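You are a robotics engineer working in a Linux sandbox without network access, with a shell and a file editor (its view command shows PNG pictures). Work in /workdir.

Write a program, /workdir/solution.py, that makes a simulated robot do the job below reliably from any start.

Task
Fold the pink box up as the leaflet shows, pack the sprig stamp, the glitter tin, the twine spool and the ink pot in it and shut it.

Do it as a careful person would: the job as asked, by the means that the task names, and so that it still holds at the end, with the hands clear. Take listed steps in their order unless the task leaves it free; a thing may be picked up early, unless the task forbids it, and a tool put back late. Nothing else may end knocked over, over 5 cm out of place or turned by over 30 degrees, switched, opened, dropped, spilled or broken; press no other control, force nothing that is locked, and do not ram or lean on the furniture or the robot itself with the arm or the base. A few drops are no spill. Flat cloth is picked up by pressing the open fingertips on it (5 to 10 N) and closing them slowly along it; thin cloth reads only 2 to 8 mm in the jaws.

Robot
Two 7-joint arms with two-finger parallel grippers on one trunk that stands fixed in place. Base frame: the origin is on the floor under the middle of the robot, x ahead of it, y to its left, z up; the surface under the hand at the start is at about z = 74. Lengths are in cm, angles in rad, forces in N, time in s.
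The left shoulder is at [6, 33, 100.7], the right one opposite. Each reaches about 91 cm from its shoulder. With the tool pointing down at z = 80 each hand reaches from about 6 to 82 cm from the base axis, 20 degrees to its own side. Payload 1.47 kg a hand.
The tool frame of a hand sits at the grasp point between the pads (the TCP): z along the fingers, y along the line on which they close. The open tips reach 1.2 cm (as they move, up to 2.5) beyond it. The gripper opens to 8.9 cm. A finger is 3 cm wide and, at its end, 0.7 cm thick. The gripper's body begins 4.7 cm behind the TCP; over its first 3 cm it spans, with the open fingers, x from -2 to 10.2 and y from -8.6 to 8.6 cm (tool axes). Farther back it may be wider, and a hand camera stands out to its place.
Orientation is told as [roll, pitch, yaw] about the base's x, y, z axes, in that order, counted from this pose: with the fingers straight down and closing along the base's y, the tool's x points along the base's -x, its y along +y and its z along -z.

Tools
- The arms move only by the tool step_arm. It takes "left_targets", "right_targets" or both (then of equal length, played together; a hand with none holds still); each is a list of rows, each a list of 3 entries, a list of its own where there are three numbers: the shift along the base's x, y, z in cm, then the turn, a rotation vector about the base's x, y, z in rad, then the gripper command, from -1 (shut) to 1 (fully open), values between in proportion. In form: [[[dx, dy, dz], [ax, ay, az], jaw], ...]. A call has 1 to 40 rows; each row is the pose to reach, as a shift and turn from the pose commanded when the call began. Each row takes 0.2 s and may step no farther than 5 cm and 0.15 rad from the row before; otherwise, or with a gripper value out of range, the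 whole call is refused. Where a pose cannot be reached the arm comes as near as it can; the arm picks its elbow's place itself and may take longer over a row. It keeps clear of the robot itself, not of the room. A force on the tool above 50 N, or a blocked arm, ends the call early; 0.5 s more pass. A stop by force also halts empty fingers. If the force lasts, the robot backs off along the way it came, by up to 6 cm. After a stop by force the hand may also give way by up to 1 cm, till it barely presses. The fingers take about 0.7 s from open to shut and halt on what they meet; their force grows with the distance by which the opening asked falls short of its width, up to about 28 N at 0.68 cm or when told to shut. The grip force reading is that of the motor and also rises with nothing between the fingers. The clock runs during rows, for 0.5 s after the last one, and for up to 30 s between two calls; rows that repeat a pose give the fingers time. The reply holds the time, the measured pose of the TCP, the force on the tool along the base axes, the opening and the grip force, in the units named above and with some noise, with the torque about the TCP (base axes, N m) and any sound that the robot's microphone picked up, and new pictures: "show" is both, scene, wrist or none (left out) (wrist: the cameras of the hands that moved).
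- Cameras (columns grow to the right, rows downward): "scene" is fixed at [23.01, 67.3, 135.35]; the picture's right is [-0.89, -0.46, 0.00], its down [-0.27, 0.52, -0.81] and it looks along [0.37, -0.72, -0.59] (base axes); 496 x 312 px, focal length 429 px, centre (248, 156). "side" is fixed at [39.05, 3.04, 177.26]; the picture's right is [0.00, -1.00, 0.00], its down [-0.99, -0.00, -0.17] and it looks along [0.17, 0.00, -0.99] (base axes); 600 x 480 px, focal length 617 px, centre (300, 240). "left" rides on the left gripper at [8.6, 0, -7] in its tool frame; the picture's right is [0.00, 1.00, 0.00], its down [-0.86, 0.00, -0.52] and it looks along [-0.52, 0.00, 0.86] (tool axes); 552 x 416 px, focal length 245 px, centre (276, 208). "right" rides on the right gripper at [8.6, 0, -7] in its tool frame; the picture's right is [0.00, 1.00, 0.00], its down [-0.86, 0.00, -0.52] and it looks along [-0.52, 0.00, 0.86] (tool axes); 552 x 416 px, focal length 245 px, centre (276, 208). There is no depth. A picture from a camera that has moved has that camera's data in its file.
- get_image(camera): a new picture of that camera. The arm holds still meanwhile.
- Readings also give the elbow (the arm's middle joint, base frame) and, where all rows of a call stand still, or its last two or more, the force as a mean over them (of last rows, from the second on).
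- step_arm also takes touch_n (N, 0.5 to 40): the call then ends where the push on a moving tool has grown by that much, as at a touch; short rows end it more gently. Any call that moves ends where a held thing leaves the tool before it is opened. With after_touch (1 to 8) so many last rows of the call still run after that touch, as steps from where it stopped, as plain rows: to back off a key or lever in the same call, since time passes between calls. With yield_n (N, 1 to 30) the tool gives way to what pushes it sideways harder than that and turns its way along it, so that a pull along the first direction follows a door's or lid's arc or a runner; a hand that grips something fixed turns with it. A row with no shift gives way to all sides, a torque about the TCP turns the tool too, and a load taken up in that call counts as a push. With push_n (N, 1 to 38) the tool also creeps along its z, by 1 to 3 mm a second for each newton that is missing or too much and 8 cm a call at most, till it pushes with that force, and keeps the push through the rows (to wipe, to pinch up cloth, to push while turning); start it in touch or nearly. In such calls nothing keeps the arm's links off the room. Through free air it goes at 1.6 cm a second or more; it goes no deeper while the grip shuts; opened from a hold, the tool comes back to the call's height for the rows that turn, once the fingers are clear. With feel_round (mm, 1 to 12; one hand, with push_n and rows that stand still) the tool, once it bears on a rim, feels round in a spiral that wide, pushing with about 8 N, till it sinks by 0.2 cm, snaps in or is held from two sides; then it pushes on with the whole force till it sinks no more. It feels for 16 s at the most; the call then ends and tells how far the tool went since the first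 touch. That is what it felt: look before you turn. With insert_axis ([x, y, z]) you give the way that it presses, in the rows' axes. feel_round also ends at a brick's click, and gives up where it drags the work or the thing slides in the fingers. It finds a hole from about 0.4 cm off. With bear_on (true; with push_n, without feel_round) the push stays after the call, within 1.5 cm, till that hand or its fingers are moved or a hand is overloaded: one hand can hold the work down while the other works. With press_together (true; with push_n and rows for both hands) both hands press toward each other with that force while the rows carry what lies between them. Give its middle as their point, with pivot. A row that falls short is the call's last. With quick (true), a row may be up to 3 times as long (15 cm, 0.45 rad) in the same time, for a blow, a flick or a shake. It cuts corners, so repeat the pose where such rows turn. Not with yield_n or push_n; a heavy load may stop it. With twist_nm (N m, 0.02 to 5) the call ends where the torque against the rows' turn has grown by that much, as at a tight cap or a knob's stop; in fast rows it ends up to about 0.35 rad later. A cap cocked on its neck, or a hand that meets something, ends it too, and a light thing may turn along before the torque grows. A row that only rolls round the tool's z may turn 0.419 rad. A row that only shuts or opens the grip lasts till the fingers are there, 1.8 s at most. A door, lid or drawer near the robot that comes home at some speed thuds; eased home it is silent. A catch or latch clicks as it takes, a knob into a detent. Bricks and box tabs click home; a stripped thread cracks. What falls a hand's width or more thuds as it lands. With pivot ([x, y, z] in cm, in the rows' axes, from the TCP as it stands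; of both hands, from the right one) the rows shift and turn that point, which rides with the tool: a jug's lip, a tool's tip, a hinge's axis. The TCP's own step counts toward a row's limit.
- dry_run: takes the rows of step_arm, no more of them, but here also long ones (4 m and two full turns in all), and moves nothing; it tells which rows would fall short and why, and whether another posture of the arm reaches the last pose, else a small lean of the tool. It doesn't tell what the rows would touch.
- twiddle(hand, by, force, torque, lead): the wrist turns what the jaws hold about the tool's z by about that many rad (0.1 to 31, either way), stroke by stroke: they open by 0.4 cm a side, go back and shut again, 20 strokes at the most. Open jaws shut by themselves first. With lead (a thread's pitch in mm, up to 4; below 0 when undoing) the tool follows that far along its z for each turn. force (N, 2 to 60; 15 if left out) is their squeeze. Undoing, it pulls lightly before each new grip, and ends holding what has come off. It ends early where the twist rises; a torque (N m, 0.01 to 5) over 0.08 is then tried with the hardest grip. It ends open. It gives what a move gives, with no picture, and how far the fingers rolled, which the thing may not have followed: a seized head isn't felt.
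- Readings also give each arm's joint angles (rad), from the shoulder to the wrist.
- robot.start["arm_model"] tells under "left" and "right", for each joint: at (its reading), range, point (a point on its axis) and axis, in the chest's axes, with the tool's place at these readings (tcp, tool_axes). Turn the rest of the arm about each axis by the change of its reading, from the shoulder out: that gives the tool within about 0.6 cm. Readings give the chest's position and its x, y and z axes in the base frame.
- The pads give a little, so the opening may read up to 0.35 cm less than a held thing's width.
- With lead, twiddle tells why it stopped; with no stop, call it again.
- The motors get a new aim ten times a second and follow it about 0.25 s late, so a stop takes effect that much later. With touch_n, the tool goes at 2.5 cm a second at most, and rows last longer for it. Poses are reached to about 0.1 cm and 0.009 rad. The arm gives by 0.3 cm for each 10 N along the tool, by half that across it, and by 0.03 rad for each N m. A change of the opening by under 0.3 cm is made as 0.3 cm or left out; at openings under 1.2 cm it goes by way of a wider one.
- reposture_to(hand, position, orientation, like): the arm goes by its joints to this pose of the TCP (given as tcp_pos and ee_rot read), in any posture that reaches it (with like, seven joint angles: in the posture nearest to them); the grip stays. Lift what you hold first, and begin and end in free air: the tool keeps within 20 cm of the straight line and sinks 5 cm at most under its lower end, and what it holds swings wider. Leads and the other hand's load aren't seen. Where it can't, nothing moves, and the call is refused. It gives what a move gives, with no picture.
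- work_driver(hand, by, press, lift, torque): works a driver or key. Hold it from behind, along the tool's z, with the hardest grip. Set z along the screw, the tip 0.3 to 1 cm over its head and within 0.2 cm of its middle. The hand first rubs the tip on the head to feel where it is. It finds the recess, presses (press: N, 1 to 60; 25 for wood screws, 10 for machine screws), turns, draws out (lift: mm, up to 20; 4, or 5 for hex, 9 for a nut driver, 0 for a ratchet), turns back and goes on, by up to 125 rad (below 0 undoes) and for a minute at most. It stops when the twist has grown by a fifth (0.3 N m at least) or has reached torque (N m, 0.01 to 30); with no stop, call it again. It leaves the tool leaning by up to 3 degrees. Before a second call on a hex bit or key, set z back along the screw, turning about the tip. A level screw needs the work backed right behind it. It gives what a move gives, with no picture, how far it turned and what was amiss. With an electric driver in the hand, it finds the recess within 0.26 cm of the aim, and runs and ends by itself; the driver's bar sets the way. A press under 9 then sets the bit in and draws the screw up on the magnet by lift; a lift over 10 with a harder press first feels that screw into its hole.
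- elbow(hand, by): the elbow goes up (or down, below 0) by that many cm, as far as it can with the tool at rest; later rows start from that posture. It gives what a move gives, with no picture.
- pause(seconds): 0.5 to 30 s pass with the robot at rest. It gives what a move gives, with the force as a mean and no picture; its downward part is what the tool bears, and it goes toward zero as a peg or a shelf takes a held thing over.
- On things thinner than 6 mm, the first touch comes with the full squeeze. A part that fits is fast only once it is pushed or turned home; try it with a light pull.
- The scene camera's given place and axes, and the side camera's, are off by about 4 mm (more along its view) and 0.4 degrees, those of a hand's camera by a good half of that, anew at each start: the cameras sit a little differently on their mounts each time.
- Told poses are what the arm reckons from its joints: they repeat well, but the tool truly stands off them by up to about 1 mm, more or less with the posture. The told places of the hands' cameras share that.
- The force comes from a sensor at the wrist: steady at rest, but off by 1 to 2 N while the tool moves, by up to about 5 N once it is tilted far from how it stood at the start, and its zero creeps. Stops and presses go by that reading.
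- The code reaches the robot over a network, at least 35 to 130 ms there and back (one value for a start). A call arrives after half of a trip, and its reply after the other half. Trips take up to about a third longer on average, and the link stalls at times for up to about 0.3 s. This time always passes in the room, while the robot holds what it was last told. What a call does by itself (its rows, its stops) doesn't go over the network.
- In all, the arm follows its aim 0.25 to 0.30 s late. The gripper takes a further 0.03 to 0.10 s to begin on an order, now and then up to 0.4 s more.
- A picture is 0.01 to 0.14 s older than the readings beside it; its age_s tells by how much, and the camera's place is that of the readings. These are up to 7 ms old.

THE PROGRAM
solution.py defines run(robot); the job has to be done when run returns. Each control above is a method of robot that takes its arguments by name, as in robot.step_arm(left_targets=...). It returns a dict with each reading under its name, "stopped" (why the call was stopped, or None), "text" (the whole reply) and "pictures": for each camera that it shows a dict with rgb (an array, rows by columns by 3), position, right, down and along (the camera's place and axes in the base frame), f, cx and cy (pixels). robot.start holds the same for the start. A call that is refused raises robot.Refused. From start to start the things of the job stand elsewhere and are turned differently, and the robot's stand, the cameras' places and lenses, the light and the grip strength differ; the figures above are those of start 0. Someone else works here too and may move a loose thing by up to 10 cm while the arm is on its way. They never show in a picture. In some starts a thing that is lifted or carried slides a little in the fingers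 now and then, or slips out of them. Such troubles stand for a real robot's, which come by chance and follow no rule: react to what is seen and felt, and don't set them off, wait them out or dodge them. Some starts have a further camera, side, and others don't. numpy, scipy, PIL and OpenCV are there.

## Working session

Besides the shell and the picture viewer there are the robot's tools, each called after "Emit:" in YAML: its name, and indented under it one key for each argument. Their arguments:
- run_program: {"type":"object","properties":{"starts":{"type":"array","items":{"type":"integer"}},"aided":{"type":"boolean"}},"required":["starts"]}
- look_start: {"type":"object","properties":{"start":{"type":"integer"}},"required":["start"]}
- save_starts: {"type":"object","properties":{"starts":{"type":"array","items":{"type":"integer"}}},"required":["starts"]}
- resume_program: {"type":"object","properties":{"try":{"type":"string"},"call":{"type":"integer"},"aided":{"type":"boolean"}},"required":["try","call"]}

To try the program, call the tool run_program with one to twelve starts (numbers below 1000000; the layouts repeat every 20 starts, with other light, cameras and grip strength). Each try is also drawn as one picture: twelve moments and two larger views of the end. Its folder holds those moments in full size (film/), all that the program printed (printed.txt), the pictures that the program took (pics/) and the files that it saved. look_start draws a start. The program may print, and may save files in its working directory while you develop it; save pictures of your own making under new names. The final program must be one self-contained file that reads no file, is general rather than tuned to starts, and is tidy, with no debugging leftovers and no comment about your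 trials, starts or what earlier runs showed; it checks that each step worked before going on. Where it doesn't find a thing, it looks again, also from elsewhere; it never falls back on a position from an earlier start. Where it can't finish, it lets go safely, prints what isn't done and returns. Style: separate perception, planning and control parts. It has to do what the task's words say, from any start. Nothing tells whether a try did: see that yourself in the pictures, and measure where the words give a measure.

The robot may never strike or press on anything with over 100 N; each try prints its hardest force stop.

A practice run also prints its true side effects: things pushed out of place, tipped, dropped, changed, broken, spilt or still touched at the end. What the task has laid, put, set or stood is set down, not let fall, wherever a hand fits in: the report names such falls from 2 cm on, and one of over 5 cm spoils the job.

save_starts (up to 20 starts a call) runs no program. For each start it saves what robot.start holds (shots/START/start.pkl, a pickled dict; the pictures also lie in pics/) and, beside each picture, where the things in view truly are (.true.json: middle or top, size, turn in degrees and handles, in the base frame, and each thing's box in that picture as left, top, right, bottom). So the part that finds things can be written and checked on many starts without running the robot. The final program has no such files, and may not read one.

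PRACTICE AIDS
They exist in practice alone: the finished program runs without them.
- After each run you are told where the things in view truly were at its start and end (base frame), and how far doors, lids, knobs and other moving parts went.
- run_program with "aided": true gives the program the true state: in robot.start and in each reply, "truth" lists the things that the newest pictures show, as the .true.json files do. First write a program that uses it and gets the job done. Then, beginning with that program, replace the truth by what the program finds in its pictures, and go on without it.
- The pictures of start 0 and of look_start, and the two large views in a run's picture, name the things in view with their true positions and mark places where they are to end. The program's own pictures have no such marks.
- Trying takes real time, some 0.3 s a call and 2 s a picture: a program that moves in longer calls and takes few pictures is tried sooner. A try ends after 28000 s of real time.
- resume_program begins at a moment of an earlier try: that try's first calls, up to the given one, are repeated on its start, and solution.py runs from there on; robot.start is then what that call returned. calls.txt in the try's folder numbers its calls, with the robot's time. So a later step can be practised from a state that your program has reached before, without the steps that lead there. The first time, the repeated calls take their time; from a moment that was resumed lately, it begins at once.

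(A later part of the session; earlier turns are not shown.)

```bash
cd /workdir; wc -l src/*.py dev/*.py; ls runs | tail -5
```

```text
   237 src/a_geometry.py
   384 src/b_perception.py
   178 src/c_planning.py
   360 src/d_folding.py
   146 src/e_control.py
   111 src/f_bench.py
   132 src/g_items.py
   435 src/h_job.py
    29 dev/colstat.py
    23 dev/e1.py
     8 dev/e10.py
    11 dev/e11.py
    14 dev/e12.py
    21 dev/e13.py
    16 dev/e14.py
     3 dev/e15.py
     9 dev/e16.py
    13 dev/e17.py
    12 dev/e18.py
    26 dev/e19.py
    20 dev/e2.py
    29 dev/e20.py
    13 dev/e3.py
    10 dev/e4.py
    28 dev/e5.py
    12 dev/e6.py
    22 dev/e7.py
    22 dev/e8.py
    25 dev/e9.py
     3 dev/ed.py
    13 dev/fitc.py
    32 dev/geo.py
   111 dev/harness.py
    30 dev/ik.py
    27 dev/kin.py
     8 dev/layouts.py
   423 dev/lib0.py
    38 dev/load.py
    12 dev/mont.py
    12 dev/ov.py
    19 dev/plot.py
    16 dev/res.py
     9 dev/t1.py
    16 dev/t2.py
     8 dev/t3.py
     6 dev/t4.py
    21 dev/top.py
     1 dev/x.py
  3154 total
053_start1
054_start1
055_start1
056_start1
057_start1
```

```bash
cd /workdir; cat src/a_geometry.py
```

```text
"""Folds the pink mailer box, packs the four craft items in it and shuts it.

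Parts: geometry, perception, planning, control and the job itself.
Lengths are in cm, forces in N and angles in degrees. The box frame has its origin on the table
under the middle of the base, u across the blank (away from the robot), v toward the lid and z up.
"""
import re
from collections import namedtuple
from contextlib import suppress

import cv2
import numpy as np
from scipy.spatial import cKDTree
from scipy.spatial.transform import Rotation

# ======================================================================================
# Geometry
# ======================================================================================

TABLE_Z = 74.0
TABLE_DEPTH = 59.0
CARD = 0.3
HALF = CARD / 2
OPEN = 8.89
HANDS = {'left': 1, 'right': -1}
SIDES = {'far': 1, 'near': -1}
TOOL_DOWN = np.diag([-1.0, 1.0, -1.0])

Pose = namedtuple('Pose', 'position rotation opening load', defaults=[None])
Panel = namedtuple('Panel', 'parent hinge outward outline')
Shape = namedtuple('Shape', 'width length height round')

ITEMS = {
    'sprig stamp': Shape(4.0, 5.5, 2.2, False),
    'glitter tin': Shape(4.3, 4.3, 2.0, True),
    'twine spool': Shape(3.4, 3.4, 2.0, True),
    'ink pot': Shape(3.6, 3.6, 2.1, True),
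}


def vec(*values):
    return np.array(values, float)


def sin(angle):
    return np.sin(np.radians(angle))


def cos(angle):
    return np.cos(np.radians(angle))


def unit(v):
    return np.asarray(v, float) / np.linalg.norm(v)


def wrap(angle, period=360.0):
    return (angle + period / 2) % period - period / 2


def spin(rotvec):
    return Rotation.from_rotvec(rotvec).as_matrix()


def about_z(angle):
    return np.array([[cos(angle), -sin(angle), 0], [sin(angle), cos(angle), 0], [0, 0, 1]])


def turn_between(start, end):
    return Rotation.from_matrix(end @ start.T).as_rotvec()


def tip_reach(opening):
    """How far the finger tips stand beyond the TCP: the finger links swing on an arc."""
    return np.sqrt(5.5 ** 2 - (opening / 2 - 0.9) ** 2) - 3.004


def block(xs, ys, zs, pitch=2.0):
    """A grid of points that fills a cuboid."""
    axes = [np.linspace(lo, hi, int(abs(hi - lo) / pitch) + 2) for lo, hi in (xs, ys, zs)]
    return np.stack(np.meshgrid(*axes), -1).reshape(-1, 3)


def footprint(shape, yaw):
    """Points round an item's foot; yaw is that of its long side."""
    if shape.round:
        ring = [(cos(a), sin(a), 0) for a in range(0, 360, 20)]
    else:
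        ring = [(a, b, 0) for a in (-1, 0, 1) for b in (-1, 0, 1)]
    return np.array(ring) * (shape.length / 2, shape.width / 2, 0) @ about_z(yaw).T


def finger_parts(opening):
    """Convex point clouds of the fingers and their knuckles, in the tool frame."""
    tip, pad = tip_reach(opening), opening / 2
    parts = []
    for s in (-1, 1):
        parts.append(np.vstack([block((-1.6, 1.6), (s * pad, s * (pad + 0.7)), (tip - 0.9, tip)),
                                block((-1.6, 1.6), (s * pad, s * (pad + 1.4)), (tip - 4.6, tip - 0.9))]))
        parts.append(np.vstack([block((-1.9, 1.9), (s * pad, s * (pad + 2.0)), (tip - 6.0, tip - 4.6)),
                                block((-1.9, 1.9), (s * pad, s * (pad + 4.2)), (tip - 9.5, tip - 6.0))]))
    return parts


HAND_BODY = [block((-3.8, 3.8), (-6.0, 6.0), (-17.0, -7.0)),
             block((2.0, 10.2), (-3.0, 3.0), (-11.0, -4.7)),
             block((-5.5, 5.0), (-5.0, 5.0), (-32.0, -11.0), 3.0)]


def hand_parts(pose):
    """Convex point clouds of a hand at a pose, in the base frame; the fingers come first."""
    return [part @ pose.rotation.T + pose.position for part in finger_parts(pose.opening) + HAND_BODY]


def _blank():
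    def mirrored(half):
        return half + [(-u, v) for u, v in reversed(half)]

    panels = {
        'base': Panel(None, (0, 8.17), (0, -1), mirrored([(8.65, 8.17), (8.65, -8.15)])),
        'front wall': Panel('base', (0, -8.15), (0, -1), mirrored([(8.7, -8.15), (8.7, -12.65)])),
        'wall top': Panel('front wall', (0, -12.65), (0, -1), mirrored([(8.3, -12.65), (8.3, -13.33)])),
        'inner wall': Panel('wall top', (0, -13.33), (0, -1), mirrored(
            [(8.3, -13.33), (7.9, -17.62), (6.3, -17.62), (6.3, -17.92), (3.0, -17.92), (3.0, -17.62)])),
        'back wall': Panel(None, (0, 8.17), (0, 1), mirrored([(8.6, 8.17), (8.6, 12.67)])),
        'lid': Panel('back wall', (0, 12.67), (0, 1), mirrored([(8.2, 12.67), (8.2, 27.97)])),
        'flap': Panel('lid', (0, 27.97), (0, 1), mirrored([(7.6, 27.97), (6.5, 31.6)])),
    }
    for name, s in SIDES.items():
        def sided(points):
            return [(s * u, v) for u, v in points]

        side = name + ' side'
        panels[side] = Panel('base', (s * 8.65, 0), (s, 0), sided(
            [(8.65, -7.82), (13.1, -7.82), (13.1, 7.82), (8.65, 7.82)]))
        panels[name + ' front ear'] = Panel(side, (0, -7.82), (0, -1), sided(
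            [(8.95, -7.82), (12.95, -7.82), (12.95, -11.7), (12.0, -13.65), (8.95, -13.65)]))
        panels[name + ' back ear'] = Panel(side, (0, 7.82), (0, 1), sided(
            [(8.95, 7.82), (12.95, 7.82), (12.95, 11.2), (12.0, 13.0), (8.95, 13.0)]))
        panels[name + ' wing'] = Panel('lid', (s * 8.2, 0), (s, 0), sided(
            [(8.2, 13.3), (9.5, 13.6), (10.5, 14.8), (11.2, 15.8), (11.85, 17.2), (11.85, 25.8), (8.2, 27.2)]))
    return {name: Panel(p.parent, vec(*p.hinge, HALF), vec(*p.outward, 0),
                        np.array([(u, v, HALF) for u, v in p.outline])) for name, p in panels.items()}


PANELS = _blank()
UP = vec(0, 0, 1)


class Box:
    """Where the box lies (x, y, and yaw of its v axis) and the angle of the crease of each panel.

    The base counts as a panel that can tip up about its back crease.
    """

    def __init__(self, values, handed=None):
        self.values = {**dict.fromkeys(PANELS, 0.0), **values}
        yaw = self.values['yaw']
        self.handed = handed or (1 if sin(yaw) > 0 else -1)
        self.origin = vec(self.values['x'], self.values['y'], TABLE_Z)
        self.axes = np.stack([self.handed * vec(sin(yaw), -cos(yaw), 0), vec(cos(yaw), sin(yaw), 0), UP], 1)

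    def __getitem__(self, name):
        return self.values[name]

    def having(self, values):
        return Box({**self.values, **values}, self.handed)

    def to_world(self, points):
        return np.asarray(points, float) @ self.axes.T + self.origin

    def to_box(self, points):
        return (np.asarray(points, float) - self.origin) @ self.axes

    def placements(self):
        """For each panel, the matrix and shift that carry flat-blank points into the base frame."""
        placed = {None: (self.axes, self.origin)}
        for name, panel in PANELS.items():
            matrix, shift = placed[panel.parent]
            angle = self.values[name]
            if angle:
                o = panel.outward
                fold = (np.eye(3) + (cos(angle) - 1) * (np.outer(o, o) + np.outer(UP, UP))
                        + sin(angle) * (np.outer(UP, o) - np.outer(o, UP)))
                matrix, shift = matrix @ fold, shift + matrix @ (panel.hinge - fold @ panel.hinge)
            placed[name] = matrix, shift
        return placed

    def outlines(self, eye=None):
        """The outline of each panel in the base frame; with an eye, that of the face turned to it."""
        placed, result = self.placements(), {}
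        for name, panel in PANELS.items():
            matrix, shift = placed[name]
            result[name] = panel.outline @ matrix.T + shift
            if eye is not None:
                result[name] += matrix[:, 2] * HALF * np.sign((eye - result[name][0]) @ matrix[:, 2])
        return result


class Leaflet:
    """The standing leaflet: the middle of its bottom edge and its yaw. It leans back."""
    WIDTH, SLOPE, LEAN = 42.4, 30.4, 30.0

    def __init__(self, x, y, yaw):
        self.origin, self.axes = vec(x, y, TABLE_Z), about_z(yaw)

    def on_board(self, points):
        """Base-frame places of (across, up the slope) points."""
        across, up = np.asarray(points, float).T
        return np.stack([up * sin(self.LEAN), across, up * cos(self.LEAN)], 1) @ self.axes.T + self.origin

    def board(self, margin=0.0):
        a, h = self.WIDTH / 2 + margin, self.SLOPE + margin
        return self.on_board([(-a, -margin), (a, -margin), (a, h), (-a, h)])

    def distance(self, points):
        """How far each point stays outside the leaflet and the room behind it."""
        depth, across, z = ((np.atleast_2d(points) - self.origin) @ self.axes).T
        return np.max([z * sin(self.LEAN) - depth * cos(self.LEAN), np.abs(across) - self.WIDTH / 2,
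                       z - self.SLOPE * cos(self.LEAN)], 0)


class Room(namedtuple('Room', 'edge right left leaflet')):
    """The x of the table's near edge, the y of its two ends, and the leaflet. A wall stands behind."""

    def on_table(self, point, margin=0.0):
        return (self.edge + margin < point[0] < self.edge + TABLE_DEPTH - margin
                and self.right + margin < point[1] < self.left - margin)

    def distance(self, points):
        return np.minimum(self.leaflet.distance(points), self.edge + TABLE_DEPTH - np.atleast_2d(points)[:, 0])

    def backdrop(self):
        """The leaflet, the wall and the floor, as polygons."""
        wall = [(self.edge + TABLE_DEPTH, y, TABLE_Z + z) for y, z in ((-200, 0), (200, 0), (200, 99), (-200, 99))]
        floor = [(self.edge - gap, y, TABLE_Z) for gap, y in ((9, -200), (9, 200), (200, 200), (200, -200))]
        return [self.leaflet.board(1.0), np.array(wall), np.array(floor)]
```

```bash
cd /workdir; cat src/b_perception.py
```

```text
# ======================================================================================
# Perception
# ======================================================================================

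Item = namedtuple('Item', 'name position yaw score')
Fit = namedtuple('Fit', 'box agreement spread')


class Camera:
    """What has been learnt about one camera: its error on the mount and the table's colour in it."""
    MOUNT_SPREAD = (0.25, 0.25, 0.3, 0.25, 0.25, 0.25)

    def __init__(self):
        self.mount = np.zeros(6)
        self.white = None


class View:
    """One picture with its geometry, its colour maps and a mask of what the hands hide."""

    def __init__(self, picture, camera, own=None, others=()):
        self.camera = camera
        self.told_eye = np.array(picture['position'], float)
        self.told_axes = np.array([picture['right'], picture['down'], picture['along']], float).T
        self.focal = float(picture['f'])
        self.centre = vec(picture['cx'], picture['cy']) - 0.5
        rgb = cv2.GaussianBlur(np.asarray(picture['rgb'], np.float32), (0, 0), 0.7)
        self.size = rgb.shape[:2]
        self._mask_hands(rgb, own, others)
        if camera.white is None:
            camera.white = self._table_colour(rgb)
        self._map_colours(rgb)

    def placement(self, mount=None):
        mount = self.camera.mount if mount is None else mount
        return self.told_eye + self.told_axes @ mount[:3], self.told_axes @ spin(np.radians(mount[3:]))

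    def pixels(self, points, mount=None):
        eye, axes = self.placement(mount)
        return self._flatten((points - eye) @ axes)

    def _flatten(self, local):
        return local[..., :2] / np.maximum(local[..., 2:], 1e-3) * self.focal + self.centre

    def ground(self, pixel, height):
        """The point at a height above the table that is seen at a pixel."""
        eye, axes = self.placement()
        ray = axes @ np.append((pixel - self.centre) / self.focal, 1)
        return eye + ray * (TABLE_Z + height - eye[2]) / min(ray[2], -1e-3)

    def sample(self, image, pixels):
        flat = np.clip(pixels, -9, 9999).reshape(-1, 2).astype(np.float32)
        grid = np.resize(flat, (-(-len(flat) // 1000) * 1000, 2)).reshape(-1, 1000, 2)
        values = cv2.remap(np.asarray(image, np.float32), grid, None, cv2.INTER_LINEAR)
        return values.ravel()[:len(flat)].reshape(pixels.shape[:-1])

    def paint(self, polygons, shrink=1):
        """A mask of flat polygons, cut off where they pass behind the camera."""
        eye, axes = self.placement()
        mask = np.zeros((self.size[0] // shrink, self.size[1] // shrink), np.uint8)
        for polygon in polygons:
            local = (polygon - eye) @ axes
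            if local[:, 2].min() < 1:
                kept = []
                for a, b in zip(local, np.roll(local, -1, 0)):
                    if a[2] >= 1:
                        kept.append(a)
                    if (a[2] >= 1) != (b[2] >= 1):
                        kept.append(a + (b - a) * (1 - a[2]) / (b[2] - a[2]))
                local = np.array(kept)
            if len(local) > 2:
                corners = (self._flatten(local) + 0.5) / shrink - 0.5
                cv2.fillPoly(mask, [np.round(corners * 8).astype(np.int32)], 1, shift=3)
        return mask

    def paint_hulls(self, clouds):
        eye, axes = self.placement()
        mask = np.zeros(self.size, np.uint8)
        for cloud in clouds:
            local = (cloud - eye) @ axes
            local = local[local[:, 2] > 1]
            if len(local) > 2:
                hull = cv2.convexHull(np.round(self._flatten(local) * 8).astype(np.int32))
                cv2.fillConvexPoly(mask, hull, 1, shift=3)
        return mask

    def _mask_hands(self, rgb, own, others):
        clouds = [part for pose in others for part in hand_parts(pose)]
        hidden = self.paint_hulls(clouds + (hand_parts(own)[:4] if own else []))
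        if own:
            hidden[int(0.88 * self.size[0]):] = 1
        self.clear = cv2.dilate(hidden, np.ones((11, 11), np.uint8)) == 0
        self.clear[[0, -1], :] = self.clear[:, [0, -1]] = False

    def _table_colour(self, rgb):
        """The least red part of the surface before the robot is the bare table."""
        pixels = self.pixels(block((44, 62), (-45, 45), (TABLE_Z, TABLE_Z), 1.0))
        pixels = pixels[self.sample(self.clear, pixels) > 0.99]
        smooth = cv2.GaussianBlur(rgb, (0, 0), 2.0)
        colours = np.stack([self.sample(smooth[..., k], pixels) for k in range(3)], 1)
        order = np.argsort(colours[:, 0] / (colours[:, 1] + 1))
        return np.median(colours[order[len(order) // 20:len(order) // 3]], 0)

    def _map_colours(self, rgb):
        """The card is the table's grey with a third more red, as far as the picture has room for it."""
        white = self.camera.white
        red, green, blue = (rgb * (white[1] / white) + 4).transpose(2, 0, 1).astype(np.float32)
        self.redder, self.bluer = np.log(red / green), np.log(blue / green)
        self.light = green / np.float32(white[1])
        self.clipped = rgb[..., 0] > 250
        headroom = np.log((255 * white[1] / white[0] + 4) / green).astype(np.float32)
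        hue_fits = np.clip((self.bluer + 0.17) / 0.1, 0, 1) * np.clip((0.33 - self.bluer) / 0.1, 0, 1)
        self.chroma = (red - green) * hue_fits
        self.pink = np.clip(self.redder / np.clip(headroom, 0.03, 0.24), 0, 1) * hue_fits
        self.warm = self.bluer < -0.12
        self.purple = (self.bluer > 0.28) & (self.redder > 0.03)
        self.grey = (np.abs(self.redder) < 0.07) & (np.abs(self.bluer) < 0.09) & (self.light > 0.5)
        self.trust = self.clear * np.clip(headroom / 0.05, 0, 1) * (self.light > 0.25)

    def evidence(self, room):
        """At half size: +1 where the card is seen, -1 where it is seen not to be, else 0."""
        trust = self.trust * ~(self.warm | self.purple) * (1 - self.paint(room.backdrop()))
        votes = (np.clip(self.pink * 3 - 1.4, -1, 1) * trust).astype(np.float32)
        return cv2.resize(votes, (self.size[1] // 2, self.size[0] // 2), interpolation=cv2.INTER_AREA)


def climb(score, start, steps, rounds=4):
    """Pattern search over the named values; the steps halve with each round."""
    best, top = dict(start), score(start)
    for shrink in 2.0 ** np.arange(rounds):
        for _ in range(25):
            before = top
            for name, step in steps.items():
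                for change in (step / shrink, -step / shrink):
                    trial = {**best, name: best[name] + change}
                    value = score(trial)
                    if value > top:
                        best, top = trial, value
                        break
            if top == before:
                break
    return best, top


def sweep(name, high=112, low=0):
    """The angles at which a crease is looked for."""
    return [{name: float(angle)} for angle in range(low, high + 1, 8)]


class BoxFinder:
    """Fits the jointed model of the box to views: first by area, then by the edges of its silhouette."""

    def __init__(self, views, room):
        self.views = views
        self.votes = [view.evidence(room) for view in views]
        self.eyes = [view.placement()[0] for view in views]
        self.card_seen = sum(float(np.maximum(votes, 0).sum()) for votes in self.votes) + 1

    def agreement(self, box):
        """1 when the model covers all the pink and nothing else."""
        return sum(float(votes[view.paint(box.outlines(eye).values(), 2) > 0].sum())
                   for view, votes, eye in zip(self.views, self.votes, self.eyes)) / self.card_seen

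    def anywhere(self, model):
        """Searches the whole table for a box with the model's creases."""
        spots = [view.ground(np.median(np.argwhere(votes > 0.5), 0)[::-1] * 2, CARD)
                 for view, votes in zip(self.views, self.votes) if (votes > 0.5).sum() > 100]
        if not spots:
            return model
        middle = np.mean(spots, 0)
        offset = model.to_box(np.vstack(list(model.outlines().values())))[:, 1].mean()
        results = [climb(lambda values: self.agreement(model.having(values)),
                         {'x': middle[0] - offset * cos(yaw), 'y': middle[1] - offset * sin(yaw), 'yaw': yaw},
                         {'x': 4.0, 'y': 4.0, 'yaw': 12.0}) for yaw in range(15, 360, 30)]
        return Box({**model.values, **max(results, key=lambda result: result[1])[0]})

    def by_area(self, box, spreads, choices):
        """Takes the best of each list of choices for the creases, then adjusts all that has a spread."""
        def score(values):
            strain = sum(min(((values[name] - box[name]) / spread) ** 2, 9) for name, spread in spreads.items())
            return self.agreement(box.having(values)) - 2e-4 * strain

        best = {name: box[name] for name in spreads}
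        for _ in range(2 if choices else 1):
            for options in choices:
                best = max([best] + [{**best, **option} for option in options], key=score)
            best = climb(score, best, {name: min(spread, 8.0) for name, spread in spreads.items()}, 3)[0]
        return box.having(best)

    def by_edges(self, box, expected, spreads, cameras=()):
        """Gauss-Newton fit of the named values, and of the mounts of the cameras that are given."""
        names = list(spreads)
        prior = np.concatenate([[expected[name] for name in names], np.zeros(6 * len(cameras))])
        sigma = np.concatenate([list(spreads.values()), Camera.MOUNT_SPREAD * len(cameras)])
        state = np.concatenate([[box[name] for name in names]] + [camera.mount for camera in cameras])

        def unpack(values):
            return box.having(dict(zip(names, values))), dict(zip(cameras, values[len(names):].reshape(-1, 6)))

        for window in (9, 6, 4, 3, 3):
            marks = [self._edge_marks(view, unpack(state)[0], window) for view in self.views]

            def misses(values):
                trial, mounts = unpack(values)
                placed, parts = trial.placements(), [np.zeros(0)]
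                for view, view_marks in zip(self.views, marks):
                    for name, flat, normal, seen in view_marks:
                        pixels = view.pixels(flat @ placed[name][0].T + placed[name][1], mounts.get(view.camera))
                        parts.append((pixels - seen) @ normal)
                return np.concatenate(parts)

            miss = misses(state)
            slopes = np.stack([(misses(state + 0.02 * e) - miss) / 0.02 for e in np.eye(len(state))], 1)
            weight = 0.25 / (1 + (miss / (window / 4)) ** 2)
            pull = 1 / (sigma ** 2 + ((state - prior) / 2) ** 2)
            stiffness = slopes.T @ (slopes * weight[:, None]) + np.diag(pull)
            state = state - np.linalg.solve(stiffness, slopes.T @ (weight * miss) + pull * (state - prior))
            for camera, mount in unpack(state)[1].items():
                camera.mount = mount
        fitted = unpack(state)[0]
        return Fit(fitted, self.agreement(fitted), dict(zip(names, np.sqrt(np.diag(np.linalg.inv(stiffness))))))

    @staticmethod
    def _edge_marks(view, box, window):
        """For each panel edge on the silhouette: points along it, its normal and where the pink ends."""
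        eye, axes = view.placement()
        faces, placed = box.outlines(eye), box.placements()
        covered = view.paint(faces.values())
        offsets = np.arange(-window - 3, window + 3.01, 0.5)
        kernel = np.concatenate([np.arange(1, 6), np.arange(5, 0, -1) * -1]) / 15
        marks = []
        for name, face in faces.items():
            matrix, shift = placed[name]
            for a, b in zip(face, np.roll(face, -1, 0)):
                count = int(np.linalg.norm(b - a) / 0.6)
                points = a + (b - a) * ((np.arange(count) + 0.5) / max(count, 1))[:, None]
                points = points[(points - eye) @ axes[:, 2] > 3]
                if len(points) < 2:
                    continue
                pixels = view.pixels(points)
                along = pixels[-1] - pixels[0]
                normal = vec(along[1], -along[0]) / (np.linalg.norm(along) + 1e-9)
                inward = np.cross(matrix[:, 2], b - a)
                inward = inward * np.sign(inward @ (face.mean(0) - a))
                if (view.pixels(points[0] + 0.1 * unit(inward)) - pixels[0]) @ normal > 0:
                    normal = -normal
                probes = pixels[:, None] + offsets[:, None] * normal
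                inside = view.sample(covered, probes)
                usable = ((view.sample(view.clear, probes).min(1) > 0.5)
                          & (inside[:, (offsets > 2) & (offsets < 6)].max(1) < 0.5)
                          & (inside[:, (offsets < -1) & (offsets > -4)].min(1) > 0.5))
                if not usable.any():
                    continue
                chroma, pink = view.sample(view.chroma, probes[usable]), view.sample(view.pink, probes[usable])
                drop = np.lib.stride_tricks.sliding_window_view(chroma, len(kernel), 1) @ kernel
                rows, peak = np.arange(len(drop)), np.clip(drop.argmax(1), 1, drop.shape[1] - 2)
                left, top, right = (drop[rows, peak + k] for k in (-1, 0, 1))
                found = ((top > 3) & (top >= left) & (top >= right)
                         & (pink[rows, peak] > 0.55) & (pink[rows, peak + len(kernel) - 1] < 0.45))
                where = offsets[peak] + 2.25 + 0.25 * (right - left) / (2 * top - left - right + 1e-6)
                if found.any():
                    marks.append((name, (points[usable][found] - shift) @ matrix, normal,
                                  (pixels[usable] + where[:, None] * normal)[found]))
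        return marks


def find_room(views):
    """Finds the table's edges in a plan of 1 cm cells, and then the leaflet. None if either is not seen."""
    xs, ys = np.arange(14.0, 80.0), np.arange(-60.0, 61.0)
    cells = np.stack(np.meshgrid(xs, ys, [TABLE_Z], indexing='ij'), -1)[:, :, 0]
    seen = surface = 0
    for view in views:
        pixels = view.pixels(cells)
        clear = view.sample(view.clear, pixels) > 0.99
        seen = seen + clear
        surface = surface + clear * view.sample(view.grey | (view.pink > 0.6), pixels)
    middle = np.abs(ys) < 40
    share = (surface[:, middle].sum(1) + 0.1) / (seen[:, middle].sum(1) + 1)
    rise = [share[k:k + 4].mean() - share[k - 4:k].mean() for k in range(4, 40)]
    if max(rise) < 0.4:
        return None
    k = 4 + int(np.argmax(rise))
    edge = xs[k] + 1.5 - np.clip(share[k - 2:k + 2] / share[k + 2], 0, 1).sum()
    across = ys[middle | (surface[k + 2:k + 22].sum(0) > 0.5 * seen[k + 2:k + 22].sum(0))]
    leaflet = find_leaflet(views, edge)
    return leaflet and Room(edge, across[0], across[-1], leaflet)


LEAFLET_PRINT = [[(15.7, 5.3), (11.4, 8.6), (4.7, 6.2), (4.9, 4.1), (9.5, 1.2), (15.7, 3.8)],
                 [(-6.8, 1.1), (-6.8, 7.9), (-13.3, 7.9), (-13.3, 1.1)],
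                 [(-11.5, 13.7), (-15.2, 16.2), (-19.0, 13.7), (-15.2, 11.2)]]


def find_leaflet(views, edge):
    """Finds the leaflet by its largest pink drawings, each of which has white paper round it."""
    inner, outer = [], []
    for drawing in map(np.array, LEAFLET_PRINT):
        middle = drawing.mean(0)
        rim = np.vstack([drawing + (np.roll(drawing, -1, 0) - drawing) * t for t in (0, 0.33, 0.67)]) - middle
        grown = rim / np.linalg.norm(rim, axis=1, keepdims=True)
        inner += [middle + rim - grown * gap for gap in (0.6, 1.6)]
        outer += [middle + rim + grown * gap for gap in (0.6, 1.0)]
    spots = np.vstack(inner + outer)
    signs = np.repeat([1.0, -1.0], len(spots) // 2) / len(spots)
    votes = [((2 * view.pink - 1) * view.trust).astype(np.float32) for view in views]

    def scores(places):
        points = np.array([Leaflet(**place).on_board(spots) for place in places])
        return sum(view.sample(image, view.pixels(points)) for view, image in zip(views, votes)) @ signs

    places = [{'x': edge + depth, 'y': y, 'yaw': yaw} for depth in np.arange(24.0, 50.0, 1.5)
              for y in np.arange(-18.0, 18.1, 1.5) for yaw in (-8.0, 0.0, 8.0)]
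    results = [climb(lambda place: scores([place])[0], places[k], {'x': 1.0, 'y': 1.0, 'yaw': 4.0}, 3)
               for k in np.argsort(-scores(places))[:5]]
    place, score = max(results, key=lambda result: result[1])
    return Leaflet(**place) if score > 0.3 else None


class ItemFinder:
    """Finds the items by their colour and tells them apart by hue and silhouette."""
    HUES = {'sprig stamp': (0.15, 0.6), 'glitter tin': (-0.2, 0.4), 'twine spool': (0.5, 2.0)}
    COLOURED = {'sprig stamp': (1.0, 0.0), 'glitter tin': (0.92, 1.0), 'twine spool': (1.0, 0.0),
                'ink pot': (1.0, 0.45)}

    def __init__(self, view, room):
        self.view, self.room = view, room
        self.allowed = view.clear & (view.paint([room.leaflet.board(0.3)]) == 0)

    def find(self):
        view, items = self.view, []
        for colour, names in ((view.purple, ['ink pot']), (view.warm, list(self.HUES))):
            mask = cv2.morphologyEx((colour & self.allowed).astype(np.uint8), cv2.MORPH_OPEN, np.ones((2, 2)))
            mask = cv2.morphologyEx(mask, cv2.MORPH_CLOSE, np.ones((5, 5)))
            _, labels, stats, _ = cv2.connectedComponentsWithStats(mask)
            for label in np.flatnonzero(stats[1:, cv2.CC_STAT_AREA] > 30) + 1:
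                items.append(self._identify((labels == label) & colour, names))
        return [item for item in items if item and item.score > 0.45]

    def _identify(self, blob, names):
        view = self.view
        hull = cv2.convexHull(np.argwhere(blob)[:, ::-1].astype(np.float32))
        eye, axes = view.placement()
        spot = view.ground(np.argwhere(blob).mean(0)[::-1], 1.2)
        area = cv2.contourArea(hull) * ((spot - eye) @ axes[:, 2] / view.focal) ** 2
        if not (3 < area < 90 and self.room.on_table(spot, 0.5)):
            return None
        filled = cv2.fillConvexPoly(np.zeros(view.size, np.uint8), hull.astype(np.int32), 1)
        rim = cv2.dilate(filled, np.ones((9, 9))) > cv2.dilate(filled, np.ones((5, 5)))
        if (view.warm & self.allowed)[rim].mean() > 0.4:
            return None
        unclipped = blob & ~view.clipped
        sample = unclipped if unclipped.sum() > 0.15 * blob.sum() else blob
        hue = np.median(view.redder[sample]) / np.median(-view.bluer[sample])
        item = max((self._match(name, hull, spot, hue) for name in names), key=lambda match: match.score)
        return item._replace(score=item.score * self.allowed[rim].mean())

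    def _match(self, name, hull, spot, hue):
        shape, (share, bottom) = ITEMS[name], self.COLOURED[name]
        levels = [UP * shape.height * bottom, UP * shape.height]
        area = cv2.contourArea(hull)

        def overlap(place):
            ring = share * footprint(shape, place['yaw']) + vec(place['x'], place['y'], TABLE_Z)
            model = cv2.convexHull(self.view.pixels(np.vstack([ring + z for z in levels])).astype(np.float32))
            common = cv2.intersectConvexConvex(hull, model)[0]
            return common / (area + cv2.contourArea(model) - common)

        steps = {'x': 0.6, 'y': 0.6, **({} if shape.round else {'yaw': 10.0})}
        starts = [{'x': spot[0], 'y': spot[1], 'yaw': yaw} for yaw in range(0, 1 if shape.round else 180, 15)]
        place, score = climb(overlap, max(starts, key=overlap), steps)
        low, high = self.HUES.get(name, (hue, hue))
        score -= min(0.3, 2 * max(low - hue, hue - high, 0))
        return Item(name, vec(place['x'], place['y'], TABLE_Z), place['yaw'], score)


def find_items(views, room):
    """The best sighting at each place, of four items at the most."""
    items = []
    for item in sorted((item for view in views for item in ItemFinder(view, room).find()), key=lambda i: -i.score):
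        if all(np.linalg.norm(item.position - other.position) > 3.2 for other in items):
            items.append(item)
    return items[:len(ITEMS)]
```

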